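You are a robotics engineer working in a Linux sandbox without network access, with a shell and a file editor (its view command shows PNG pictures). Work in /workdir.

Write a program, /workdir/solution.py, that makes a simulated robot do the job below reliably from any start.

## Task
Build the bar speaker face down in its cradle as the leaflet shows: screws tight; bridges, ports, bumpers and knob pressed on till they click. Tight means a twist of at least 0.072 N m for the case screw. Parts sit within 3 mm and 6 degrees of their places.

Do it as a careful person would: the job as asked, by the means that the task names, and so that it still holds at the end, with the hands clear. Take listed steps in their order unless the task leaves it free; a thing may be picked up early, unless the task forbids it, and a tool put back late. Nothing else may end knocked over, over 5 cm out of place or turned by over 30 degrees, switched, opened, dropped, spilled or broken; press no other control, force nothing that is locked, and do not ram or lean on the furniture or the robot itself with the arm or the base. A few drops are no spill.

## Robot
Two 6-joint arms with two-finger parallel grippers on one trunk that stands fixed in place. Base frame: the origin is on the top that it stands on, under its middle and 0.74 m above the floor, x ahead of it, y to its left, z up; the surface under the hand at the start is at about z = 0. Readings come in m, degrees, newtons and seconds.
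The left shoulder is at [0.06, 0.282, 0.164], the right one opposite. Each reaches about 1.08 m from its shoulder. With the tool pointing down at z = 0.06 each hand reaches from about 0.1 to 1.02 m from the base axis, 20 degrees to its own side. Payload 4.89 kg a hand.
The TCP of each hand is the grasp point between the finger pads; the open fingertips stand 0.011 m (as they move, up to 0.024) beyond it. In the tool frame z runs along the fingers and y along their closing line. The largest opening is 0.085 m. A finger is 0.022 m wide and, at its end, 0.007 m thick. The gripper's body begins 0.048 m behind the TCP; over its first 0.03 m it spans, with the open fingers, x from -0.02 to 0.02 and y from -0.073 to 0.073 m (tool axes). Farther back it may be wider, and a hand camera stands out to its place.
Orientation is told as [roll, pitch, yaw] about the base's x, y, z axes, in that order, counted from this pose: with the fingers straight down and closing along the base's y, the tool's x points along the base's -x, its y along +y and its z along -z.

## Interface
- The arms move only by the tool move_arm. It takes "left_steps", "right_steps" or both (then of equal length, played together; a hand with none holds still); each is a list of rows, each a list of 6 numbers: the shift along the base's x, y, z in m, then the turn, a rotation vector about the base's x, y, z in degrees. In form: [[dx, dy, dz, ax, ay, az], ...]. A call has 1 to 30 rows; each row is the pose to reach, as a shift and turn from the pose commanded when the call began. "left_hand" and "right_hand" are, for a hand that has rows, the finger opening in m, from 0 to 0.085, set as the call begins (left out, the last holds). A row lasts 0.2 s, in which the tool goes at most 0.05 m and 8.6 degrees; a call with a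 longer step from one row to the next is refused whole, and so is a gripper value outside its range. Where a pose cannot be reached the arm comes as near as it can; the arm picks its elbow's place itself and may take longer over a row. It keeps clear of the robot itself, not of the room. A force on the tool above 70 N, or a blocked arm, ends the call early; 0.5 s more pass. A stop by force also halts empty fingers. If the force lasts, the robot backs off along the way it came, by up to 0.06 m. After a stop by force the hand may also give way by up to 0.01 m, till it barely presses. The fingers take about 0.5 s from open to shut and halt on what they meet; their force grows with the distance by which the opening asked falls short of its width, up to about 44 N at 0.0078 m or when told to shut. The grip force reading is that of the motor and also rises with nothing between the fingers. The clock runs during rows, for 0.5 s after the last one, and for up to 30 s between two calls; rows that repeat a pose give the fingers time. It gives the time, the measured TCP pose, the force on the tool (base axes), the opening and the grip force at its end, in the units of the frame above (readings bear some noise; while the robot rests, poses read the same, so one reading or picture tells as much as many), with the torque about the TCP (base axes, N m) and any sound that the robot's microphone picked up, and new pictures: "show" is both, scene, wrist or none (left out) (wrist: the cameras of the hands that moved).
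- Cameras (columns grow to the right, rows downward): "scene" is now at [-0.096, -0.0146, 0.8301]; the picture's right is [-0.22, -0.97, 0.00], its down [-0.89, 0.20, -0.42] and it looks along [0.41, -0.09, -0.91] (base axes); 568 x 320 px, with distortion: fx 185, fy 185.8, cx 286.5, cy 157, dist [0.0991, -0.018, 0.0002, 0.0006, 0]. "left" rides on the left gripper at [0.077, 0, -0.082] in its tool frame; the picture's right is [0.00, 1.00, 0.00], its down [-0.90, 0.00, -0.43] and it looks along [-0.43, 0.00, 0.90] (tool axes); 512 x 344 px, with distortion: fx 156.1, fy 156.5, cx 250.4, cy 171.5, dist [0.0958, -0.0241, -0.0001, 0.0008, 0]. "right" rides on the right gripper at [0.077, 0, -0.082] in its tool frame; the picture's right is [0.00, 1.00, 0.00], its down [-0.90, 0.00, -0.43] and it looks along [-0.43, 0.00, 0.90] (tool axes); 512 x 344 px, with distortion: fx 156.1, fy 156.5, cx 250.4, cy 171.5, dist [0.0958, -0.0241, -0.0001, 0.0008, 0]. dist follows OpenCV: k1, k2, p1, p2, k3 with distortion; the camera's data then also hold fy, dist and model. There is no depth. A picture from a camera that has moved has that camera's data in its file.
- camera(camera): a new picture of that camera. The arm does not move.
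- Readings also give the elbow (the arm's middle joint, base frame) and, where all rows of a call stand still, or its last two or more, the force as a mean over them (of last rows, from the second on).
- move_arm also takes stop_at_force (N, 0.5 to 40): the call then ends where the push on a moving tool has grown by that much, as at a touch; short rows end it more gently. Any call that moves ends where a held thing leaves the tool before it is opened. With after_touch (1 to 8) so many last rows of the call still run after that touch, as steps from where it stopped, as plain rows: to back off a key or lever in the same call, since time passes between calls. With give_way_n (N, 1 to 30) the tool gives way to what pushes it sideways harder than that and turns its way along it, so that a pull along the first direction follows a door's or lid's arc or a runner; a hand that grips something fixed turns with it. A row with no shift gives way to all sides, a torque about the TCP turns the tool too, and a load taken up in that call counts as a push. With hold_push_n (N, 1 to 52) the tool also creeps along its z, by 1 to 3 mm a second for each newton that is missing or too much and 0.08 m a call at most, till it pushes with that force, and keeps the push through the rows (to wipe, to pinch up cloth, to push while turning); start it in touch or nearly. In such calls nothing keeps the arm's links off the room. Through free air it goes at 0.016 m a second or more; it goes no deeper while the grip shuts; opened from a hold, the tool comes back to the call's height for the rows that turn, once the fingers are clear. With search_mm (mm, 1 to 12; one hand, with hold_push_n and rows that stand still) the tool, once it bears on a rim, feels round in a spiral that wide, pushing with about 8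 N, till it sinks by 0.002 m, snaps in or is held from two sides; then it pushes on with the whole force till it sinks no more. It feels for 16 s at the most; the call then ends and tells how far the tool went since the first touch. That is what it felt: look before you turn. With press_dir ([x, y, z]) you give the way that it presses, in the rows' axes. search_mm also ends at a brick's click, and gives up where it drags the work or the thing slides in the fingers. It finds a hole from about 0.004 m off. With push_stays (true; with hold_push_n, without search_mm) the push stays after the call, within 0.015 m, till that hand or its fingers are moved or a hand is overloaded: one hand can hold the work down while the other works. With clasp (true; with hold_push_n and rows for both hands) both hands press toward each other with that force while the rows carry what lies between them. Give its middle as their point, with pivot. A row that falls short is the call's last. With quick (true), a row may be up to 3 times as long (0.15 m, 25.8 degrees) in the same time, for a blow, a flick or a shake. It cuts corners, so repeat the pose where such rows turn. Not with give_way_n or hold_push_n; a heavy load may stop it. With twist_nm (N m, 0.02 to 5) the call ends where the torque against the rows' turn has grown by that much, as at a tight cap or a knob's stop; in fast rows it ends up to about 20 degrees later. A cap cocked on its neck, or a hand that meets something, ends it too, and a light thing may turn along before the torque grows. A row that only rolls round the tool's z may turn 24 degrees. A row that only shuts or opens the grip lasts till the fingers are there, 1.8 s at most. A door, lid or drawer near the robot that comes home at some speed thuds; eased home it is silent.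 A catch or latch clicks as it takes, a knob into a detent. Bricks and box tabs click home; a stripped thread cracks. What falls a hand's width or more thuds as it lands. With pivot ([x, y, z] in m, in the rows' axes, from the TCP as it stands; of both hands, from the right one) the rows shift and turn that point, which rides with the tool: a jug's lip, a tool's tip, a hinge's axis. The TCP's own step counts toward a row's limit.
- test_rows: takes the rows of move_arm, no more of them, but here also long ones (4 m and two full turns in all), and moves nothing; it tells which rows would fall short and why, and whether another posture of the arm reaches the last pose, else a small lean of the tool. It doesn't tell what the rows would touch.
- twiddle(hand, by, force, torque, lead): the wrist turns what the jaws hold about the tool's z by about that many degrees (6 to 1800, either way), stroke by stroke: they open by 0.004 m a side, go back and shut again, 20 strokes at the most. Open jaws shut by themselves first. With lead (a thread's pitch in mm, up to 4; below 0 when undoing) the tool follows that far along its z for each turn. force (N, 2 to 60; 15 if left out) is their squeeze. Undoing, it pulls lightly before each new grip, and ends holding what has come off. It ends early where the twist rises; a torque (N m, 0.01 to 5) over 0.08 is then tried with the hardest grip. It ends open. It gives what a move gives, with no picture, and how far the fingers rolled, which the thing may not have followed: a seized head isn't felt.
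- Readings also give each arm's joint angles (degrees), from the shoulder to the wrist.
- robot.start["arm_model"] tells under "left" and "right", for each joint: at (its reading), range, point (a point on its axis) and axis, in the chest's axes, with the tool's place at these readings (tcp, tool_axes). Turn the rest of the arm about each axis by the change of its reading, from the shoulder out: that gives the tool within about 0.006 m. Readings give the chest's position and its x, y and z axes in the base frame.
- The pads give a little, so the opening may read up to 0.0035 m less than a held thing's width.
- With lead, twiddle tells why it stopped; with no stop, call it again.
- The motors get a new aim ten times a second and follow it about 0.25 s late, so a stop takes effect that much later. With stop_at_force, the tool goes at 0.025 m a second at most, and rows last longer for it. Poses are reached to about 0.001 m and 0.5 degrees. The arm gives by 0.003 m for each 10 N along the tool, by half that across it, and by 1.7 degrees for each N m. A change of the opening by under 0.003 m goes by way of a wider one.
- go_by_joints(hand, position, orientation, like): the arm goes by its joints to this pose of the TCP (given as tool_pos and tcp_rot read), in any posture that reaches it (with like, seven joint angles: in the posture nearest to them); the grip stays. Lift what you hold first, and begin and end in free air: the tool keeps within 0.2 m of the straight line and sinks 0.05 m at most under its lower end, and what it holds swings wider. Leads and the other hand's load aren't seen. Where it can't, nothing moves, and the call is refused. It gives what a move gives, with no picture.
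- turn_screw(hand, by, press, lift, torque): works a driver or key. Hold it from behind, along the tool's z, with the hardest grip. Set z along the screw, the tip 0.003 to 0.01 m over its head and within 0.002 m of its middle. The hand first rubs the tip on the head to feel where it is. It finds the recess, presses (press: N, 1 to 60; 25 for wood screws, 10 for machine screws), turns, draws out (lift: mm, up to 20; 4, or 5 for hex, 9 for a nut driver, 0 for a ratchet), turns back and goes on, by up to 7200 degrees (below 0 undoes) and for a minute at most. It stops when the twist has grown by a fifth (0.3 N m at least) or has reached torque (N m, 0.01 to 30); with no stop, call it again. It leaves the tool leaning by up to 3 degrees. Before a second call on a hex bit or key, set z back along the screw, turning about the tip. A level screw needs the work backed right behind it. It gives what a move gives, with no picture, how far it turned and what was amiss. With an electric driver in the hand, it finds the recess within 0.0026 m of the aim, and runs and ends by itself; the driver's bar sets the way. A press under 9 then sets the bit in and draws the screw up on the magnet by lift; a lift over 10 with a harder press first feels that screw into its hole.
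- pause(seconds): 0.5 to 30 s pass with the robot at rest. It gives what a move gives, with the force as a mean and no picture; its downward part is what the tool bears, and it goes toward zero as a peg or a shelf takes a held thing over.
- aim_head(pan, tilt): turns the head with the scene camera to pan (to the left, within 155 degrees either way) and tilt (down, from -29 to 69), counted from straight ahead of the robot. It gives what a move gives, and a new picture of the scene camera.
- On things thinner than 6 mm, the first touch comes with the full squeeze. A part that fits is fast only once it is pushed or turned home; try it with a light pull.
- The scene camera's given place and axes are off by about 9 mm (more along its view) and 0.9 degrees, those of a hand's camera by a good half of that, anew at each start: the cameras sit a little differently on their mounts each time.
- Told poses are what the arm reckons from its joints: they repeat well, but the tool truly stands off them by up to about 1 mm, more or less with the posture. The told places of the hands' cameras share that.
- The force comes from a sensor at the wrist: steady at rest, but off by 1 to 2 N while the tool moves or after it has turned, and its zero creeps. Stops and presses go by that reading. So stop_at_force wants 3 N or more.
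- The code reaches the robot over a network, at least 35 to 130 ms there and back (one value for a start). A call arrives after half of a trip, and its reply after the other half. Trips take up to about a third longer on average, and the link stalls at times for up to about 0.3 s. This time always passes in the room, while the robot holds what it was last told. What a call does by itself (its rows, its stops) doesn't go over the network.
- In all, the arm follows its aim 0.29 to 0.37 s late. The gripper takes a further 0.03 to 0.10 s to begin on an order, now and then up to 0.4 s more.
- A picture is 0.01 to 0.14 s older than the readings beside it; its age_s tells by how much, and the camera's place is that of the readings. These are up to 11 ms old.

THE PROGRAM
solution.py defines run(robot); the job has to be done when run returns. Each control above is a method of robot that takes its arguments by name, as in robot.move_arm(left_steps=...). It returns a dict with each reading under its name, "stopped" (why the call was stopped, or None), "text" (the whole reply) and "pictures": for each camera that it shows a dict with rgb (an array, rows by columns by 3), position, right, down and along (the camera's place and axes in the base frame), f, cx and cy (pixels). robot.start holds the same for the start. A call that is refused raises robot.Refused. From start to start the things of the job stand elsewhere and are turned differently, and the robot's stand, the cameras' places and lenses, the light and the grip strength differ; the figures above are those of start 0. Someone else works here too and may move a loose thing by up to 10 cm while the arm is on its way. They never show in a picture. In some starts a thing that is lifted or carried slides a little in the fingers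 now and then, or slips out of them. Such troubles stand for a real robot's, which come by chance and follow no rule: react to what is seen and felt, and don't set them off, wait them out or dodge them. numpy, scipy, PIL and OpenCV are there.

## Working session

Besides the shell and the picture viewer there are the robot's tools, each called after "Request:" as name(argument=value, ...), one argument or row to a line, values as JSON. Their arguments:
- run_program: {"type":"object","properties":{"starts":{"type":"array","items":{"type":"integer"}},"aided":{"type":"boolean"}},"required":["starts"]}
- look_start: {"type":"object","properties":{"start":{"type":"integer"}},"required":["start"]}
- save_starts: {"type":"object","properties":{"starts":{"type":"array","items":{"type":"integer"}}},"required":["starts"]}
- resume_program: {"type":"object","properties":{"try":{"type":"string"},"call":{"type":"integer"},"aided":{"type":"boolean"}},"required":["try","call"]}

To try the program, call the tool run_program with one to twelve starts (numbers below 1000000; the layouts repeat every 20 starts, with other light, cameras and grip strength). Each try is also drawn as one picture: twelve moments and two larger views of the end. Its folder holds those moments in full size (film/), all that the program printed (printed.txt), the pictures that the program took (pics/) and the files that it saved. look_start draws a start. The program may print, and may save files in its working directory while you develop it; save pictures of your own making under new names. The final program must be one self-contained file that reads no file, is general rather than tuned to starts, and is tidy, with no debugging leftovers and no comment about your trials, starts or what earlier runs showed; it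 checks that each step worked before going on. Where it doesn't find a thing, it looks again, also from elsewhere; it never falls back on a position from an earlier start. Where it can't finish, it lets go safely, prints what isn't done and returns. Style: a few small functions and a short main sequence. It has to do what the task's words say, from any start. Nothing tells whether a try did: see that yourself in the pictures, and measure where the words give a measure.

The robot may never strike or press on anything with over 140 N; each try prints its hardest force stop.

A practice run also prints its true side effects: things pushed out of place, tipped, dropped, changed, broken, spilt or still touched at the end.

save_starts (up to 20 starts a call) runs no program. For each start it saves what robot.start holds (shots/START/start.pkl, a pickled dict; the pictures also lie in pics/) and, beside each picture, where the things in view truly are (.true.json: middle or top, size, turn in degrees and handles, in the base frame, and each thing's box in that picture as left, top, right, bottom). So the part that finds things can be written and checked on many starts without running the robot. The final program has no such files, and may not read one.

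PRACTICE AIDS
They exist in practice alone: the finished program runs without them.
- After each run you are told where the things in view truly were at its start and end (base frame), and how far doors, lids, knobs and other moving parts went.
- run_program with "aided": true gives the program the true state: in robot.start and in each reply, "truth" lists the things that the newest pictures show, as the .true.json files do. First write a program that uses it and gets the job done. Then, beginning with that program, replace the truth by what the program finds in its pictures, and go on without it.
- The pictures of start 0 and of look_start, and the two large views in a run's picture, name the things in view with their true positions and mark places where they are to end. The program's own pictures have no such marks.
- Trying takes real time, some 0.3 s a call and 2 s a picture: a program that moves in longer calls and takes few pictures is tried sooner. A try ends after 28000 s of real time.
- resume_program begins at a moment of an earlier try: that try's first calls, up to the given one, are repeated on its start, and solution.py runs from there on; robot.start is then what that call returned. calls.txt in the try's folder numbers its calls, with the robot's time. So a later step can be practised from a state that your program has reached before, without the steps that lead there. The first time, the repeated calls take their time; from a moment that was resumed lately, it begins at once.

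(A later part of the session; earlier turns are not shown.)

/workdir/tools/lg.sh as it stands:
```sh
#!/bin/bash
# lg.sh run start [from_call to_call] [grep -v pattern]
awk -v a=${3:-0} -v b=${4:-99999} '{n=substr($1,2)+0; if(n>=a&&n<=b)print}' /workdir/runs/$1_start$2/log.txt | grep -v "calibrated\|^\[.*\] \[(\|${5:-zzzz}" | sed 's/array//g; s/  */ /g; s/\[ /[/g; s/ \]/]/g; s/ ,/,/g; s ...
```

```bash
cd /workdir && cat src/30_view.py src/35_find.py src/37_strays.py
```

```text
# ---------------------------------------------------------------- pictures

FINGER = [(0, 6, 8), (6, 11, 11), (11, 38, 14.5)]       # its thickness between two heights above its tip


def fingertip(gap):
    """How far the fingertips stand beyond the TCP."""
    return np.interp(gap, [0, 20, 40, 55, 70, 85], [24.3, 24.3, 22.9, 20.6, 16.8, 11.0])


def gripper_solids(gap):
    tip = -fingertip(gap)
    solids = [Solid(0, 0, tip + 58, 100, 40, 120 + gap * 0.3)]
    for side in (-1, 1):
        solids += [Solid(0, side * (gap + thick) / 2, tip + low, tip + high, 22, thick) for low, high, thick in FINGER]
        solids += [Solid(0, side * (gap / 2 + 12), tip + 38, tip + 58, 30, 32)]
    return solids


def sample(image, pixels):
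    pixels = np.asarray(pixels, np.float32)
    flat = pixels.reshape(len(pixels), -1, 2)
    values = cv2.remap(image, flat, None, cv2.INTER_CUBIC, borderMode=cv2.BORDER_REPLICATE)
    return values.reshape(pixels.shape[:-1] + image.shape[2:])


class View:
    """A picture of a hand camera, with where that camera and its hand were."""

    def __init__(self, picture, mount, hand, gap):
        self.rgb = np.asarray(picture["rgb"], np.float32)
        self.focus = np.array([picture["f"], picture["fy"]])
        self.centre = np.array([picture["cx"], picture["cy"]])
        self.distortion = np.array(picture["dist"], float)
        self.pose, self.hand, self.gap = hand @ mount, hand, gap

    @property
    def eye(self):
        return self.pose[:3, 3]

    def project(self, points):
        local = (points - self.eye) @ self.pose[:3, :3]
        depth = np.maximum(local[..., 2], 1e-3)
        x, y = local[..., 0] / depth, local[..., 1] / depth
        k1, k2, p1, p2, k3 = self.distortion
        r = np.minimum(x * x + y * y, 3.5)
        gain = 1 + r * (k1 + r * (k2 + r * k3)) + 2 * np.clip(p1 * y + p2 * x, -0.1, 0.1)
        return np.clip(np.stack([x * gain + p2 * r, y * gain + p1 * r], -1) * self.focus + self.centre, -3e3, 3e3)

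    def on_level(self, pixels, z):
        """Where the rays of these pixels meet the height z."""
        flat = cv2.undistortPointsIter((np.reshape(pixels, (-1, 1, 2)) - self.centre) / self.focus, np.eye(3),
                                       self.distortion, None, None, (cv2.TERM_CRITERIA_COUNT, 20, 0))[:, 0]
        rays = np.c_[flat, np.ones(len(flat))] @ self.pose[:3, :3].T
        return self.eye + rays * (z - self.eye[2]) / np.minimum(rays[:, 2:], -0.01)

    def filled_by(self, solids, pose):
        mask = np.zeros(self.rgb.shape[:2], np.uint8)
        for solid in solids:
            pixels = self.project(apply(pose, skeleton([solid])))
            cv2.fillConvexPoly(mask, cv2.convexHull(np.int32(pixels.round())), 1)
        return mask > 0

    @cached_property
    def clear(self):
        """The part of the picture that is off its rim and covered by neither the gripper nor the robot's stand."""
        pixels = np.moveaxis(np.indices(self.rgb.shape[:2])[::-1], 0, -1)
        coarse = pixels[1::3, 1::3]
        stand = pierced(STAND, self.on_level(coarse, 0), self.eye).reshape(coarse.shape[:2])
        inner = np.linalg.norm(pixels - self.centre, axis=-1) < 1.62 * self.focus[0]
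        inner &= cv2.resize(np.uint8(stand), inner.shape[::-1]) == 0
        mask = np.uint8(inner & ~self.filled_by(gripper_solids(self.gap), self.hand))
        return cv2.erode(mask, np.ones((5, 5)), borderValue=0) > 0

    @cached_property
    def mat_colour(self):
        """Found by a test that a warm or a cool cast does not upset."""
        pixels = cv2.blur(self.rgb, (4, 4))[::4, ::4]
        r, g, b = np.log(np.moveaxis(pixels, -1, 0) + 1)
        green = pixels[(2 * g - r - b > 0.2) & (abs(r - b) < 0.33) & (g > r - 0.04) & (pixels[..., 1] > 50)]
        return np.median(green, 0) if len(green) else np.full(3, 128.0)

    @cached_property
    def tones(self):
        """How green, how warm and how light each pixel is, with the mat as the measure."""
        r, g, b = np.moveaxis(cv2.GaussianBlur(self.rgb, (0, 0), 0.9) / self.mat_colour * (135, 165, 140), -1, 0)
        total = r + g + b
        return np.float32([(2 * g - r - b) / (total + 45), (r - b) / (total + 45), total / 440])

    @cached_property
    def colours(self):
        green, warm, light = self.tones
        return np.select([~self.clear, warm < -0.22, (warm > 0.25) & (abs(green + 0.11) < 0.08), warm > 0.09,
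                          green > 0.18, light < 0.26, green < 0.07],
                         [HIDDEN, BLUE, ORANGE, WOOD, GREEN, DARK, GREY], MAT).astype(np.uint8)

    @cached_property
    def grain(self):
        """For each pixel a complex number: how clear an edge is there, and twice the angle of its normal."""
        down, right = np.gradient(cv2.GaussianBlur(np.log(self.rgb + 30), (0, 0), 1.2), axis=(0, 1))
        grain = np.mean((right + 1j * down) ** 2, -1)
        return np.complex64(self.clear * grain / (abs(grain) + 0.02 ** 2))

    def under(self, image, points):
        """What an image of the picture's size holds at these points."""
        columns, rows = np.clip(self.project(points).round(), 0, np.array(image.shape[1::-1]) - 1).astype(int).T
        return image[rows.T, columns.T]

    def sees(self, points):
        return self.under(self.clear, points)

    def across(self, points, outward):
        """The pixels of edge points, and the directions across the edges in the picture."""
        pixels = self.project(points)
        along = self.project(points + 0.1 * unit(np.cross(self.eye - points, outward))) - pixels
        return pixels, unit(np.c_[-along[:, 1], along[:, 0]])

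    def find_edges(self, points, outward, reach, shade):
        """The clearest edge within reach of each point: its pixel, its normal and its contrast."""
        pixels, normal = self.across(points, outward)
        steps = np.arange(-reach - 2, reach + 2.1, 0.25)
        lines = pixels[:, None] + steps[:, None] * normal[:, None]
        sideways = (normal[:, ::-1] * (0.8, -0.8))[:, None]
        colours = sum(sample(self.rgb, lines + k * sideways) for k in (-1, 0, 1)) / 3
        mat = unit(self.mat_colour)
        colours = 2 * (colours - (1 - shade) * (colours @ mat)[..., None] * mat)
        slope = 4 * np.linalg.norm(gaussian_filter1d(colours, 2.4, axis=1, order=1), axis=2)[:, 7:-7]
        before, here, after = slope[:, :-2], slope[:, 1:-1], slope[:, 2:]
        peaks = here * ((here >= before) & (here >= after))
        best = np.arange(len(points)), np.argmax(peaks * (1 - 0.6 * (steps[8:-8] / reach) ** 2), 1)
        offset = steps[8:-8][best[1]] + np.clip((before - after)[best] / np.minimum(before - 2 * here + after, -1e-6)[best], -1, 1) / 8
        return pixels + offset[:, None] * normal, normal, peaks[best]


def exposed(kind, pose, points, view):
    """Which of these points of a thing the view shows."""
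    eye = apply(inverse(pose), view.eye)
    return view.sees(apply(pose, points)) & ~pierced([grown(s, -0.3) for s in kind.body], points, eye)


def covered(things, points, eye, behind=False):
    """Which points lie behind one of the things."""
    hidden = np.zeros(len(points), bool)
    for thing in things:
        back = inverse(thing.pose)
        hidden |= pierced([grown(s, 1) for s in thing.kind.body], apply(back, points), apply(back, eye), behind)
    return hidden


def seen_edges(kind, pose, view, others=()):
    """Points on the edges of a thing that the view shows, and their normals, in the thing's frame."""
    eye = apply(inverse(pose), view.eye)
    outline = kind.body if is_toppled(pose) and kind is not CELL else kind.outline
    points, outward = silhouette(outline, eye) if outline else np.empty((2, 0, 3))
    if kind.marks:
        marks = np.vstack(kind.marks)
        marks = marks[exposed(kind, pose, marks[:, :3], view)]
        points, outward = np.vstack([points, marks[:, :3]]), np.vstack([outward, normals(marks, eye)])
    there = apply(pose, points)
    seen = view.sees(there) & ~pierced(kind.vague, points, eye, behind=True) & ~covered(others, there, view.eye)
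    return points[seen], outward[seen]


Fit = namedtuple("Fit", "pose values support")      # the support is the share of the thing's edges that were found


def fit(kind, place, spread, views, reaches=(5, 3, 1.5), others=()):
    """Lays a thing on the edges in the views. place(values) gives its pose; the values start at 0 +- spread."""
    values, spread = np.zeros(len(spread)), np.array(spread, float)
    for reach in reaches:
        pose, matches = place(values), []
        shade = Kind.shade if is_toppled(pose) else kind.shade
        for view in views:
            points, outward = seen_edges(kind, pose, view, others)
            if len(points):
                matches.append((view, points, *view.find_edges(apply(pose, points), outward @ pose[:3, :3].T, reach, shade)))
        if not matches:
            return Fit(pose, values, 0.0)

        def misses(trial):
            there = place(trial)
            return np.concatenate([np.sum((view.project(apply(there, points)) - pixels) * normal, 1)
                                   for view, points, pixels, normal, _ in matches])

        contrast = np.concatenate([match[-1] for match in matches])
        trust = contrast ** 2 / (contrast ** 2 + 6 ** 2)
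        miss, change = misses(values), np.zeros(len(values))
        slopes = np.array([(misses(values + 0.01 * step) - miss) / 0.01 for step in np.eye(len(values))]).T
        for scale in np.geomspace(reach, reach / 5, 8):
            weighted = slopes.T * trust / (1 + ((miss + slopes @ change) / scale) ** 2)
            change = -np.linalg.solve(weighted @ slopes + np.diag(0.3 / spread ** 2), weighted @ miss + 0.3 * values / spread ** 2)
        values = values + change
    support = np.mean((abs(miss + slopes @ change) < 0.47 * reach) * np.clip(contrast / 3 - 0.7, 0, 1))
    return Fit(place(values), values, support)


def fit_level(kind, pose, views, reaches=(5, 3, 1.5), others=()):
    """Fits a thing that stands at a known height."""
    return fit(kind, lambda v: frame(v[0], v[1]) @ turned(pose, v[2]), [5, 5, 5], views, reaches, others)


# ---------------------------------------------------------------- finding things

CELL_SIZE = 4.0
BENCH = np.stack(np.meshgrid(np.arange(-80, 900, CELL_SIZE), np.arange(-900, 900, CELL_SIZE), [0.0], indexing="ij"), -1)[:, :, 0]

Sighting = namedtuple("Sighting", "score kind pose")


def cell_of(pose):
    return tuple(np.clip((pose[:2, 3] - BENCH[0, 0, :2]) // CELL_SIZE, 0, np.array(BENCH.shape[:2]) - 1).astype(int))


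def spot_bonus(kind, pose, views):
    """For how clearly the spots show that tell this kind, or this end of it, from another."""
    contrasts = []
    for view in views if kind.spots else ():
        spot, plain = (points[exposed(kind, pose, points, view)] for points in kind.spots)
        if len(spot) > 5 and len(plain) > 5:
            spot, plain = (sample(view.rgb, view.project(apply(pose, points))).mean(0) for points in (spot, plain))
            if GREEN in kind.colours:
                contrasts.append(2 * (spot[1] / spot.sum() - plain[1] / plain.sum()))
            else:
                contrasts.append(np.linalg.norm(3 * (spot - plain) - 2 * np.mean(spot - plain)) / np.linalg.norm(spot + plain))
    return np.clip(0.4 * np.mean(contrasts) / kind.faint - 0.4, -0.3, 0.3) if contrasts else 0.0


def best_sighting(guesses, views, reaches=(5, 3, 1.5)):
    """Of the guessed kinds and poses, the one that fits best."""
    best = Sighting(0.0, None, None)
    for kind, pose in guesses:
        found = fit_level(kind, pose, views, reaches)
        score = found.support + spot_bonus(kind, found.pose, views)
        if found.support > 0.3 and score > best.score:
            best = Sighting(score, kind, found.pose)
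    return best


def area_and_middle(pixels):
    moments = cv2.moments(cv2.convexHull(np.float32(pixels)))
    return moments["m00"], np.array([moments["m10"], moments["m01"]]) / max(moments["m00"], 1e-6)


def blobs(view):
    """The pixels of each patch that stands free on the mat."""
    wood = cv2.dilate(cv2.erode(np.uint8(view.colours == WOOD), np.ones((13, 13))), np.ones((17, 17))) > 0
    mask = cv2.morphologyEx(np.uint8((view.colours != MAT) & ~wood), cv2.MORPH_CLOSE, np.ones((3, 3)))
    count, labels, sizes, _ = cv2.connectedComponentsWithStats(cv2.morphologyEx(mask, cv2.MORPH_OPEN, np.ones((3, 3))))
    for label in range(1, count):
        if 25 < sizes[label, cv2.CC_STAT_AREA] < 9000:
            blob = labels == label
            around = view.colours[(cv2.dilate(np.uint8(blob), np.ones((5, 5))) > 0) & ~blob]
            if np.mean(around == MAT) > 0.6:
                yield np.argwhere(blob)[:, ::-1]


def guesses_for(blob, view):
    """The kinds and poses that would give a patch of this colour and size."""
    area, middle = area_and_middle(blob)
    _, size, yaw = cv2.minAreaRect(np.float32(view.on_level(blob, 4)[:, :2]))
    yaw += 90 * (size[1] > size[0])
    place = view.on_level(middle, 8)[0]
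    for kind in SMALL_PARTS:
        if np.isin(view.colours[blob[:, 1], blob[:, 0]], kind.colours).mean() > (0.15 if kind is BOARD else 0.35):
            for turn in range(0, 360, 30) if kind.period == 360 else [0]:
                pose = frame(*place[:2], yaw=yaw + turn)
                expected, expected_middle = area_and_middle(view.project(apply(pose, skeleton(kind.body[:3]))))
                if (0.3 if kind is BOARD else 0.5) < area / expected < 1.7:
                    yield kind, frame(*place - view.on_level(expected_middle, 8)[0]) @ pose


def distinct(sightings, sure_score):
    """The best of the sightings at each place."""
    things = []
    for score, kind, pose in sorted(sightings, key=lambda s: -s.score):
        if all(apart(t.pose, pose) > 16 and gap_to([t], apply(pose, (0, 0, 1))) > 3 for t in things):
            things.append(Thing(kind, pose, score > sure_score))
    return things


def find_small_parts(views, others):
    sightings = []
    for view in views:
        for blob in blobs(view):
            score, kind, pose = best_sighting(guesses_for(blob, view), [view])
            if score > 0.35 and gap_to(others, apply(pose, (0, 0, 1))) > 3:
                sightings.append(best_sighting([(kind, pose)], nearest_views(views, pose, 3), (3, 1.5)))
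    return distinct([s for s in sightings if s.score > 0.4], 0.7)


def screw_evidence(place, view, others):
    """How much less green than the mat around it the head of a screw at this place looks."""
    head = np.r_[place, 19]
    around = dots([ring(*head, 22)])
    around = around[unit(around - head)[:, :2] @ unit(view.eye[:2] - place) < 0.8]
    around = around[view.sees(around) & ~covered(others, around, view.eye, behind=True)]
    if len(around) < 14 or np.linalg.norm(head - view.eye) > 420 or covered(others, head[None], view.eye, behind=True)[0]:
        return None
    green = view.tones[0]
    return np.percentile(view.under(green, around), 10) - view.under(green, dots([ring(*head, 3)])).min()


def find_screws(views, others):
    """The standing screws, the clearest first."""
    sightings = []
    for view in views:
        green = cv2.GaussianBlur(view.tones[0], (0, 0), 1)
        dip = cv2.morphologyEx(green, cv2.MORPH_CLOSE, np.ones((15, 15))) - green
        on_mat = cv2.blur(np.float32(view.colours == MAT), (21, 21)) > 0.5
        for pixel in np.argwhere((dip > 0.025) & (green == cv2.erode(green, np.ones((5, 5)))) & on_mat & view.clear):
            place = view.on_level(pixel[::-1], 19)[0, :2]
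            near = [t for t in others if gap_to([t], np.r_[place, 10]) < 80]
            if (screw_evidence(place, view, near) or 0) > 0.02:
                evidence = [e for e in (screw_evidence(place, v, near) for v in views) if e is not None]
                if np.median(evidence) > 0.015:
                    sightings.append(Sighting(np.sum(evidence) / (len(evidence) + 1), SCREW, frame(*place)))
    return distinct(sightings, 0.025)


def chart(views, colours, z=0.0):
    """For each cell of the bench, how many views show one of these colours there, and how many show the cell."""
    seen = np.array([view.under(view.colours, BENCH + (0, 0, z)) for view in views])
    return np.isin(seen, colours).sum(0), (seen != HIDDEN).sum(0)


def find_rectangles(share, length, width, count=3):
    """Where a rectangle best covers the high cells of a chart, with low cells around it."""
    reach = int(length / 2 / CELL_SIZE) + 8
    offsets = np.moveaxis(np.mgrid[-reach:reach + 1, -reach:reach + 1, :1], 0, -1)[:, :, 0] * CELL_SIZE
    yaws, scores = range(-90, 90, 4), []
    for yaw in yaws:
        outside = distance([Solid(0, 0, -99, 99, length, width)], apply(frame(yaw=-yaw), offsets))
        inner, rim = outside < 0, abs(outside - 6) < 6
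        scores.append(cv2.filter2D(np.float32(share), -1, inner / inner.sum() - 0.7 * rim / rim.sum(),
                                   borderType=cv2.BORDER_CONSTANT))
    best, turn = np.max(scores, 0), np.argmax(scores, 0)
    for _ in range(count):
        cell = np.unravel_index(np.argmax(best), best.shape)
        yield frame(*BENCH[cell], yaw=yaws[turn[cell]])
        best[np.linalg.norm(BENCH - BENCH[cell], axis=-1) < 100] = -9


def find_cradle(views):
    wood, seen = chart(views, [WOOD], 11)
    return next(find_rectangles((2 * wood - seen) / np.maximum(seen, 1), 379, 124))


def half_sightings(kind, views, free, z, tilts):
    """How well the front housing or the rear shell fits the long grey patches at this height."""
    grey, seen = chart(views, [DARK, GREY], z + 14)
    for place in find_rectangles(np.where(free, (2 * grey - seen) / np.maximum(seen, 1), -1), 340, 45 if 90 in tilts else 90):
        near, ends = nearest_views(views, place), [place, turned(place, 180)]
        if not tilts:
            yield best_sighting([(kind, pose) for pose in ends], near, (9, 6, 3, 1.5))
        for pose, roll, shift in itertools.product(ends, tilts, range(-70, 71, 35) if 90 in tilts else [0]):
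            start = pose @ frame(shift, 0, z + 12, roll) @ frame(z=-12)
            found = fit(kind, lambda v: start @ frame(*v), [12, 12, 12, 12, 6, 6], near, (16, 12, 9, 6, 3, 1.5))
            yield Sighting(found.support + spot_bonus(kind, found.pose, near) - 0.1, kind, found.pose)


def find_halves(views, kinds, free):
    """Flat on the mat, propped on something or standing on one side."""
    for kind in kinds:
        best = Sighting(0.0, None, None)
        for z, tilts in [(0, ()), *((z, (0, -25, 25)) for z in (15, 35, 55)), (33, (90, -90))]:
            if best.score < 0.95:
                best = max(best, *half_sightings(kind, views, free, z, tilts), key=lambda s: s.score)
        log("half", kind.name, float(best.score), *([] if best.kind is None else [best.pose[:3, 3], angles(best.pose)]))
        if best.score > 0.8:
            yield Thing(kind, best.pose)


def find_leaflet(views, on_mat):
    """By its foot, a grey strip in every view."""
    grey, seen = chart(views, [GREY])
    feet = find_rectangles(np.where(on_mat, (2 * grey - seen) / np.maximum(seen, 1), 0), 420, 193, 1)
    poses = [turned(pose, 180 * (pose[0, 1] < 0)) @ frame(y=shift) for pose in feet for shift in (-30, -15, 0, 15)]
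    best = best_sighting([(LEAFLET, pose) for pose in poses], views, (9, 6, 3, 1.5))
    return Thing(LEAFLET, best.pose) if best.kind else None


def nearest_views(views, pose, count=5):
    views = [view for view in views if view.sees(pose[:3, 3])]
    return sorted(views, key=lambda view: np.linalg.norm(view.eye - pose[:3, 3]))[:count]


# ---------------------------------------------------------------- finding a part that has gone astray

def marks_on_shell(kind, pose, view):
    """The pixels that stand out from the even top of the rear shell: a screw by its glints, larger parts by their hue."""
    _, warm, light = view.tones
    top = view.filled_by([grown(s, -3)._replace(bottom=s.top - 1, top=s.top) for s in SHELL.body], pose) & view.clear
    if kind is SCREW:
        usual = cv2.medianBlur(np.uint8(np.clip(150 * light, 1, 255)), 31) / 150
        own = view.filled_by([grown(s, 2.5) for s in SHELL_FITTINGS + [HUMP]], pose)
        return top & ~own & (abs(np.log(light / usual + 1e-3)) > 0.12)
    top &= view.colours == GREY
    return binary_opening(top & (warm > np.median(warm[top]) + 0.013), np.ones((4, 4))) if top.any() else top


def votes_for(kind, view, known):
    """For each pixel 1 on a new patch that may be of this kind, 0 on a known thing of its colour, else -2."""
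    alike, light = view.colours == kind.colours[0], view.tones[2]
    new, is_grey = alike.copy(), kind.colours[0] == GREY
    for thing in known:
        filled = view.filled_by([grown(s, 2) for s in (CRADLE_TABS if thing.kind is CRADLE else thing.kind.body)], thing.pose)
        filled &= view.clear
        if is_grey and thing.kind in HALVES and filled.any() and (thing.kind, kind) != (SHELL, SCREW):
            filled &= light < 1.2 * np.percentile(light[filled], 85)
        if is_grey or kind.colours[0] in thing.kind.colours:
            new &= ~filled
        if is_grey and thing.kind is SHELL:
            new |= marks_on_shell(kind, thing.pose, view)
    _, labels, sizes, _ = cv2.connectedComponentsWithStats(np.uint8(binary_opening(new, np.ones((2, 2)))))
    lengths = np.hypot(sizes[:, cv2.CC_STAT_WIDTH], sizes[:, cv2.CC_STAT_HEIGHT]) * view.eye[2] / view.focus[0]
    return np.select([~(alike | new), labels == 0, lengths[labels] < 2 * kind.size + 50], [-2, 0, 1], -2)


def odd_places(kind, views, known, cells, count):
    """Points over these cells of the bench where the views agree on something new that has the colour of this kind."""
    if len(views) < 2:
        return
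    points = np.concatenate([BENCH[cells] + (0, 0, z) for z in range(3, 94, 3)])
    votes = np.array([view.under(votes_for(kind, view, known), points) for view in views])
    points, votes = points[np.sum(votes > 0, 0) > 1], votes[:, np.sum(votes > 0, 0) > 1]
    weight = np.sum(votes * [view.sees(points) & ~covered(known, points, view.eye) for view in views], 0)
    gaps = gap_to(known, points)
    left = (weight > 0) & (gaps > 1) & (np.minimum(gaps, points[:, 2]) < np.ptp(kind.points, axis=0).max() + 4)
    for _ in range(count):
        points, weight = points[left], weight[left]
        if not len(points):
            return
        groups = cKDTree(points).query_ball_point(points[::len(points) // 500 + 1], 0.6 * kind.size)
        group = max(groups, key=lambda group: weight[group].sum())
        place = np.average(points[group], 0, weight[group])
        yield place
        left = np.linalg.norm((points - place)[:, :2], axis=1) > max(16, 0.7 * kind.size)


def overlap(kind, pose, view, votes):
    """How well a part at this pose matches the new patch of its colour, from 0 to 1."""
    inside, around = (view.filled_by([grown(s, by) for s in kind.body], pose) & view.clear for by in (0, 9))
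    return 2 * np.sum(votes[inside] > 0) / (inside.sum() - 0.7 * np.sum(votes[inside] == 0) + np.sum(votes[around] > 0) + 1)


def edge_evidence(view, votes, points, tangents):
    """For each tangent and each point, how clearly the view shows an edge that runs so through it."""
    pixels, *moved = (view.project(points + shift) @ (1, 1j) for shift in np.eye(4, 3, -1) / 10)
    along = np.tensordot(np.complex64(tangents), np.complex64(moved - pixels), 1) ** 2
    grain = view.under(view.grain * (1 + cv2.dilate(np.uint8(votes > 0), np.ones((7, 7)))), points)
    return -(grain * along.conj()).real / (abs(along) + 1e-4)


def propped_poses(place, kind, views, votes, near, play=12):
    """Of all attitudes and of small shifts from this place, those that lay a part best on the edges in the views."""
    middle = kind.points.mean(0)
    edges = wireframe(kind.body)[::len(kind.points) // 100 + 1] - (*middle, 0, 0, 0)
    radius = np.linalg.norm(edges[:, :3], axis=1).max()
    step = max(0.9, radius / 17)
    reach = int(radius / step) + 1
    grid = place + step * np.moveaxis(np.indices([2 * (reach + play) + 1] * 3) - reach - play, 0, -1)
    tangents = np.array([turn[:3, 2] for turn in tippings(20, 90)])
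    evidence = sum(edge_evidence(*pair, grid, tangents) for pair in zip(views, votes))
    evidence[:, np.minimum(gap_to(near, grid), grid[..., 2]) < -step] = -len(views)
    windows, found = sliding_window_view(evidence, [2 * play + 1] * 3, (1, 2, 3)), []
    steepest = max(lie.tilt for lie in kind.toppled) + 20
    for tipping, spin in itertools.product(tippings(12, steepest), range(0, kind.period or 1, 12)):
        turn = tipping @ frame(yaw=UPRIGHT.spin + spin)
        cells = np.round(apply(turn, edges[:, :3]) / step).astype(int) + reach
        scores = windows[(abs(apply(turn, edges[:, 3:]) @ tangents.T).argmax(1), *cells.T)].sum(0)
        shift = step * (np.array(np.unravel_index(scores.argmax(), scores.shape)) - play)
        found.append(Sighting(scores.max(), kind, frame(*place + shift) @ turn @ frame(*-middle)))
    for _ in range(10):
        pose = max(found, key=lambda s: s.score).pose
        yield pose
        found = [s for s in found if s.pose[:3, 2] @ pose[:3, 2] < 0.94 or apart(s.pose, pose) > 7]


def edge_match(kind, pose, views, near):
    """How well the views show the edges of a part at this pose, from 0 for chance to 1."""
    matches = []
    for view in views:
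        points, outward = seen_edges(kind, pose, view, near)
        _, normal = view.across(apply(pose, points), outward @ pose[:3, :3].T)
        matches += list((view.under(view.grain, apply(pose, points)) * (normal @ (1, -1j)) ** 2).real)
    return sum(matches) / (len(matches) + 15)


def holes_bonus(pose, views):
    """For how clearly the holes of a mesh disc show. Which way up it lies is left to be felt."""
    circles = apply(pose, [ring(0, 0, 3, size)[:, :3] for size in range(24, 41, 4)])
    ripple = [np.median(abs(np.diff(np.log(sample(view.rgb, view.project(circles)).mean(-1) + 20), axis=0))) for view in views]
    return np.clip(6 * np.median(ripple) - 0.3, -0.3, 0.2) - (tilt(pose) > 90)


def sighting(kind, pose, views, votes, near):
    """Scores a pose by colour, by edges, by what tells top from bottom, and by whether a part can rest so."""
    score = np.mean([overlap(kind, pose, *pair) for pair in zip(views, votes)]) * 0.6 + edge_match(kind, pose, views, near) * 1.4
    score += holes_bonus(pose, views) if kind is MESH else spot_bonus(kind, pose, views) * (0.5 + (tilt(pose) > 150))
    points = apply(pose, kind.points)
    gaps = np.minimum(gap_to([t for t in near if t.kind is not LEAFLET], points), points[:, 2])
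    return Sighting(score - 2 * np.mean(gaps < -2) - (gaps.min() > 5) - kind.proof, kind, pose)


def floors_under(place, near):
    """The heights of the mat and of the level tops of things around this place."""
    tops = [(t, s, t.pose[2, 3] + s.top) for t in near if tilt(t.pose) < 1 for s in t.kind.body]
    return {0, *(round(z, 1) for t, s, z in tops
                 if 0 < place[2] - z < 30 and distance([s], apply(inverse(t.pose), (*place[:2], z))) < 5)}


def sightings_at(place, kind, views, known):
    """How well a part fits here in each way that it may lie, on something level or propped; above 0 it is there."""
    near = [t for t in known if gap_to([t], place) < kind.size + 30]
    votes = [votes_for(kind, view, known) for view in views]
    middle, floors = kind.points.mean(0), floors_under(place, near)
    guesses = [(place, yaw, lie) for lie in (UPRIGHT, *kind.toppled)
               for yaw in range(0, 360 if lie.tilt % 180 else kind.period or 1, 30)]
    for pose in propped_poses(place, kind, views, votes, near):
        found = fit(kind, lambda v: pose @ frame(*middle + v[:3], *v[3:]) @ frame(*-middle), [3, 3, 3, 6, 6, 6], views, (5, 3, 2), near)
        yield Sighting(sighting(kind, found.pose, views, votes, near).score - (0.3 if kind is SCREW else 0.1), kind, found.pose)
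        if not is_toppled(found.pose):
            guesses.append((apply(found.pose, middle), angles(found.pose)[2] - UPRIGHT.spin, UPRIGHT))
    for floor, (spot, yaw, lie) in itertools.product(floors, guesses):
        pose = kind.resting((0, 0, floor), yaw, lie)
        shift = frame(*(spot - apply(pose, middle))[:2])
        found = fit(kind, lambda v: shift @ frame(v[0], v[1], yaw=v[2]) @ pose, [6, 6, 20], views, (8, 5, 3, 2), near)
        yield sighting(kind, found.pose, views, votes, near)
```

```bash
cd /workdir && cat tools/ls.sh; ls runs/044_start229 | head -30; tools/ls.sh 044 229 165 480 'seen\|=====\|at seat\|touch' | cut -c1-220 | head -120
```

```text
#!/bin/bash
# ls.sh run start from to [hide pattern] : one line per step
/workdir/tools/lg.sh $1 $2 ${3:-0} ${4:-99999} "${5:-zzzz}" | sed 's/^\[\([0-9]*\) [0-9]*s\]/\1/; s/head pan.*//; s/; the commanded.*//; s/===== /=/' | awk '/ =/{printf "\n"} {printf "%s | ", $0}'; echo
calls.log
calls.txt
film
film.png
ident_1088.pk
ident_1218.pk
ident_1281.pk
ident_1324.pk
ident_1364.pk
ident_1423.pk
ident_1435.pk
ident_198.pk
ident_232.pk
ident_268.pk
ident_304.pk
ident_348.pk
ident_415.pk
ident_542.pk
ident_578.pk
ident_607.pk
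ident_680.pk
ident_712.pk
ident_763.pk
ident_806.pk
ident_847.pk
ident_889.pk
ident_999.pk
log.txt
pics
printed.txt
169 gripped 55.3 23.9 | 173 TROUBLE INJECTED | 173 LOST mesh disc [348.9 327.82] [289.75 182.04 125.2] 49.3 | 198 TRUE [('steel mesh disc' [279. 190. 26.] 159)] | 198 identify mesh disc [283. 178. 25.] 4 score 0.49 [279.
```

```bash
cd /workdir && tools/ls.sh 044 229 165 480 'seen' | cut -c1-900; echo; tools/ls.sh 044 237 150 420 'seen' | cut -c1-900
```

```text
169 gripped 55.3 23.9 | 173 TROUBLE INJECTED | 
173 =install mesh disc | 173 LOST mesh disc [348.9 327.82] [289.75 182.04 125.2] 49.3 | 198 TRUE [('steel mesh disc' [279. 190. 26.] 159)] | 198 identify mesh disc [283. 178. 25.] 4 score 0.49 [279.3 190. 25.8] tilt 22 | 200 hold mesh disc [278. 190.] left cost 43.0 [18. 43.] False | 206 MET SOMETHING 59.5 0.0 | 207 MISSED | 232 TRUE [('steel mesh disc' [280. 188. 25.] 160)] | 232 identify mesh disc [279. 180. 27.] 4 score 0.55 [280.3 188.2 25.5] tilt 21 | 232 TROUBLE the mesh disc is not where it was | 
232 =install mesh disc | 236 hold mesh disc [279. 188.] left cost 36.5 [20. -129.] False | 242 MET SOMETHING 69.3 0.1 | 243 MISSED | 268 TRUE [('steel mesh disc' [284. 186. 24.] 162)] | 268 identify mesh disc [281. 182. 29.] 4 score 0.54 [283.9 185.5 24.2] tilt 19 | 268 TROUBLE the mesh disc is not where it was | 
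268 =install mesh disc | 272 hold mesh disc [283. 186.] left cost 31.6 [-15. -148.] False | 278 MET SOMETHING 69.3 0.1 | 279 MISSED | 304 TRUE [('steel mesh disc' [282. 188. 24.] 162)] | 304 identify mesh disc [281. 185. 29.] 4 score 0.49 [281.7 187.9 24.] tilt 17 | 304 TROUBLE the mesh disc is not where it was | 304 NOTE GAVE UP the mesh disc is not where it was [(146 57 3 0) (282 188 24 162)] | 
304 =install mesh disc | 306 hold mesh disc [146. 57.] left cost 3.6 [-0. -28.] True | 313 mesh floor -0.1 | 319 gripped 55.3 24.2 | 323 TROUBLE INJECTED | 
323 =install mesh disc | 323 LOST mesh disc [146.29 56.94] [217.75 7.14 124.4] 49.3 | 348 TRUE [('steel mesh disc' [183. 32. 3.] 0)] | 348 identify mesh disc [183. 31. 3.] 4 score 0.94 [183.2 31.2 3.] tilt 0 | 350 hold mesh disc [183. 31.] left cost 3.0 [-0. -30.] True | 357 mesh floor 0.0 | 363 gripped 53.9 18.2 | 365 at seat 53.9 -90.0 | 367 touch [0.18 -0.26 0.2] 0 | 373 top 0.4 0 | 
374 =install driver | 377 hold driver [381. 609.] left cost 2.5 [-0. 52.] True | 384 gripped 35.7 29.9 | 388 TROUBLE INJECTED | 
388 =install driver | 388 LOST driver [380.59 609.06] [330.75 371.74 124.5] 29.7 | 415 TRUE [('bar driver' [337. 422. 12.] 0)] | 415 identify driver [338. 425. 17.] 4 score 0.94 [337.3 421.8 3.] tilt 0 | 417 hold driver [337. 422.] left cost 1.9 [-0. 34.] True | 424 gripped 35.3 29.9 | 426 at seat 35.3 -90.0 | 428 touch [-0.11 -0.25 12.5] 0 | 429 press {} [0.39 -0.95 7.3] 0 | 430 press {'search_mm': 4} [-0.51 -5.05 5.] 0 | 430 TROUBLE the driver did not go in | 
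430 =install driver | 436 set aside [424. 228.] Lie(tilt=0 spin=90) | 439 hold driver [424. 228.] left cost 2.8 [-0. -15.] True | 446 gripped 36.0 29.6 | 448 at seat 36.0 -90.0 | 450 touch [0.19 -0.08 8.7] 0 | 451 press {} [1.19 -0.98 6.1] 0 | 452 press {'search_mm': 4} [5.19 0.92 4.4] 0 | 452 TROUBLE the driver did not go in | 
452 =install driver | 458 set aside [424. 228.] Lie(tilt=0 spin=90) | 461 hold driver [425. 228.] left cost 2.8 [-0. -15.] True | 468 gripped 36.0 30.6 | 470 at seat 36.0 -90.0 | 472 touch [0.29 -0.1 8.6] 0 | 473 press {} [1.09 -1.1 6.4] 0 | 474 press {'search_mm': 4} [4.39 -0.2 4.1] 0 | 474 TROUBLE the driver did not go in | 474 NOTE GAVE UP the driver did not go in [(424 228 12 0)] | 480 set aside [424. 228.] Lie(tilt=0 spin=90) | 
480 =install driver | 

152 top 0.2 0 | 
153 =install mesh disc | 153 survey for mesh disc left 0 | 153 survey for mesh disc left 12 | 190 TRUE [('steel mesh disc' [88. 101. 3.] 0)] | 190 identify mesh disc [94. 107. 9.] 4 score 0.67 [88.6 101. 3.] tilt 0 | 192 hold mesh disc [89. 101.] left cost 3.3 [-0. -85.] True | 199 mesh floor -0.3 | 205 gripped 53.9 17.4 | 209 TROUBLE INJECTED | 
209 =install mesh disc | 209 LOST mesh disc [88.56 101.04] [128.27 106.34 125.5] 49.9 | 234 TRUE [('steel mesh disc' [82. 104. 3.] 0)] | 234 identify mesh disc [83. 104. 3.] 4 score 0.70 [82.5 104.9 3.] tilt 0 | 236 hold mesh disc [82. 105.] left cost 2.5 [-0. -86.] True | 243 mesh floor -0.2 | 249 gripped 53.7 18.6 | 251 at seat 53.7 -90.0 | 253 touch [0.38 -0.39 -0.2] 0 | 259 top 0.5 0 | 
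260 =install mesh disc | 260 survey for mesh disc left 0 | 276 TRUE [('steel mesh disc' [190. 428. 3.] 0)] | 276 identify mesh disc [191. 428. 3.] 5 score 0.35 [190.6 428.7 3.] tilt 0 | 278 hold mesh disc [191. 429.] left cost 32.8 [45. -5.] False | 285 gripped 53.7 17.8 | 291 set aside [424. 180.] Lie(tilt=0 spin=90) | 294 hold mesh disc [424. 180.] left cost 2.9 [-0. -15.] True | 301 mesh floor -0.1 | 307 gripped 55.2 21.3 | 309 at seat 55.2 -90.0 | 311 touch [0.21 0.46 0.3] 0 | 317 top 0.5 0 | 
318 =install driver | 321 hold driver [417. 347.] left cost 2.5 [-0. 15.] True | 328 gripped 35.6 31.7 | 332 TROUBLE INJECTED | 
332 =install driver | 332 LOST driver [417.31 346.61] [289.67 132.84 102.7] 29.7 | 359 hold driver [388. 268.] left cost 2.5 [-0. 2.] True | 366 gripped 36.1 32.2 | 368 at seat 36.1 -90.0 | 370 touch [-0.02 0.52 46.] 0 | 371 press {} [0.38 0.12 45.6] 0 | 372 press {'search_mm': 4} [1.28 -0.08 45.4] 0 | 372 TROUBLE the driver did not go in | 
372 =install driver | 378 set aside [424. 204.] Lie(tilt=0 spin=90) | 381 hold driver [424. 205.] left cost 2.9 [-0. -15.] True | 388 gripped 36.1 32.4 | 390 at seat 36.1 -90.0 | 392 touch [0.78 -0.34 46.8] 0 | 393 press {} [1.38 -0.84 46.6] 0 | 394 press {'search_mm': 4} [0.48 1.86 20.2] 0 | 394 TROUBLE the driver did not go in | 
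394 =install driver | 400 set aside [424. 204.] Lie(tilt=0 spin=90) | 403 hold driver [424. 203.] left cost 2.9 [-0. -15.] True | 410 gripped 35.2 29.2 | 412 at seat 35.2 -90.0 | 414 touch [0.88 -0.11 20.6] 0 | 415 press {} [1.18 -0.01 20.1] 0 | 416 press {'search_mm': 4} [1.58 -0.41 20.2] 0 | 416 TROUBLE the driver did not go in | 416 NOTE GAVE UP the driver did not go in [(424 203 12 0) (291 129 29 180)] | 
```

```bash
cd /workdir && tools/ls.sh 044 230 100 140 'zzzz' | cut -c1-900; echo; tools/ls.sh 044 233 940 1020 'seen' | cut -c1-900; cat tools/t21.py; ls runs/044_start230 runs/044_start233 | grep -v '^v' | tr '\n' ' '
```

```text
107 half front housing 1.07 [418.29 12.76 0.] [0. -0. -91.81] | 107 half rear shell 1.25 [412.79 -284.41 0.] [0. -0. 3.27] | 
107 =install front housing | 109 hold front housing [418. 13.] left cost 8.4 [-0. -92.] True | 110 seen front housing [-0.66 -0.35 -0.07] sup 0.77 | 112 seen front housing [0.1 -0.2 -0.07] sup 0.80 | 116 gripped 42.7 32.9 | 120 TROUBLE INJECTED | 
120 =install front housing | 120 LOST front housing [418.29 12.76] [289.04 25.43 82.4] 33.6 | 134 half front housing 0.9 [-20.83 216.01 58.4] [27.28 -0.09 -90.07] | 134 TROUBLE the front housing is out of reach | 
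134 =install front housing | 134 TROUBLE the front housing is out of reach | 
134 =install front housing | 134 TROUBLE the front housing is out of reach | 134 NOTE GAVE UP the front housing is out of reach [(272 21 57 90)] | 

943 gripped 19.6 22.6 | 945 at seat 19.6 -45.0 | 946 host [0.05 0.74 -0.34] 0.98 | 948 touch [-0.39 0.15 -0.6] 1 | 954 top 0.0 1 | 
955 =install port | 957 hold port [254. 371.] left cost 26.2 [20. -16.] False | 964 gripped 26.4 22.4 | 968 TROUBLE INJECTED | 
968 =install port | 968 LOST port [254.39 371.08] [341.68 285.07 125.3] 19.6 | 993 TRUE [('bass port' [147. 473. 11.] 73)] | 993 identify port [144. 448. 15.] 4 score 0.60 [152.6 468.9 13.7] tilt 73 | 993 TROUBLE the port is out of reach | 
993 =install port | 995 hold port [66. 88.] left cost 13.1 [-0. -81.] True | 1002 gripped 26.8 22.8 | 1004 at seat 26.8 -0.0 | 1005 host [-0.02 1.06 -0.25] 0.98 | 1007 touch [0. -0.25 0.71] 1 | 1013 top 0.0 1 | 
1014 =install port | 1014 TROUBLE the port is out of reach | 
1014 =install port | 1014 TROUBLE the port is out of reach | 
1014 =install port | 1014 TROUBLE the port is out of reach | 
1014 =install port | 1014 TROUBLE the port is out of reach | 1014 NOTE GAVE UP the port is out of reach [(315 48 100 1) (147 473 11 73)] | 
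1014 =install knob | 1016 hold knob [650. 246.] left cost 28.2 [-18. -67.] False | 
"""t21.py run_start call : identification and the best holds at an identify call"""
from idn import *
def state(run, call):
    class R: start = {}
    w = Worker(R); b = w.bench
    f = max((f for f in glob.glob('/workdir/runs/%s/state_*.pk' % run) if int(f.split('_')[-1][:-3]) <= max(call, 160)), key=lambda f: int(f.split('_')[-1][:-3]))
    d = pickle.load(open(f, 'rb')); up = lambda ts: [Thing(K[n], p) for n, p in ts]
    b.built, b.loose, b.tall, b.wall = up(d['built']), up(d['loose']), up(d['tall']), d['wall']
    b.on_mat, b.bare = (np.unpackbits(d[k])[:b.bare.size].reshape(b.bare.shape) > 0 for k in ('on_mat', 'bare'))
    w.arm = w.arms[0]; return w
if __name__ == '__main__':
  for arg in sys.argv[1:]:
    run, call = arg.split(':')
    for name, kind, place, vs, known, t in idents(run, ':%s[a-z]' % call):
        w = state(run, int(call)); b = w.bench; s = best(kind, place, vs, known)[0][0]; th = Thing(kind, s.pose)
        b.loose = [th] + known[1 + len(b.built):]
        print(name, kind.name, '%.2f' % s.score, th.middle.round(1), 'tilt %.0f' % tilt(s.pose), t and (t['centre'], t['tilt']))
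        t0 = time.time()
        for h in itertools.islice(best_first(w, th, holds_for(w, th, [])), 2 * (s.score > 0)):
            p = th.pose @ h.reach
            print('   ', h.arm.side, '%.0f' % h.cost, angles(p).round(), 'open %.0f' % h.opening, 'clear %.1f' % distance(hand_solids(h.opening), apply(inverse(p), b.obstacles(th.pose))).min(), '%.0fs' % (time.time() - t0))
runs/044_start230: calls.log calls.txt film film.png log.txt pics printed.txt solution.py state_107.pk  runs/044_start233: calls.log calls.txt film film.png ident_1058.pk ident_199.pk ident_273.pk ident_382.pk ident_441.pk ident_499.pk ident_557.pk ident_616.pk ident_656.pk ident_696.pk ident_912.pk ident_993.pk log.txt pics printed.txt solution.py state_1014.pk state_108.pk state_154.pk state_241.pk state_315.pk state_339.pk state_402.pk state_461.pk state_519.pk state_577.pk state_718.pk state_768.pk state_791.pk state_814.pk state_840.pk state_866.pk state_934.pk state_955.pk 
```

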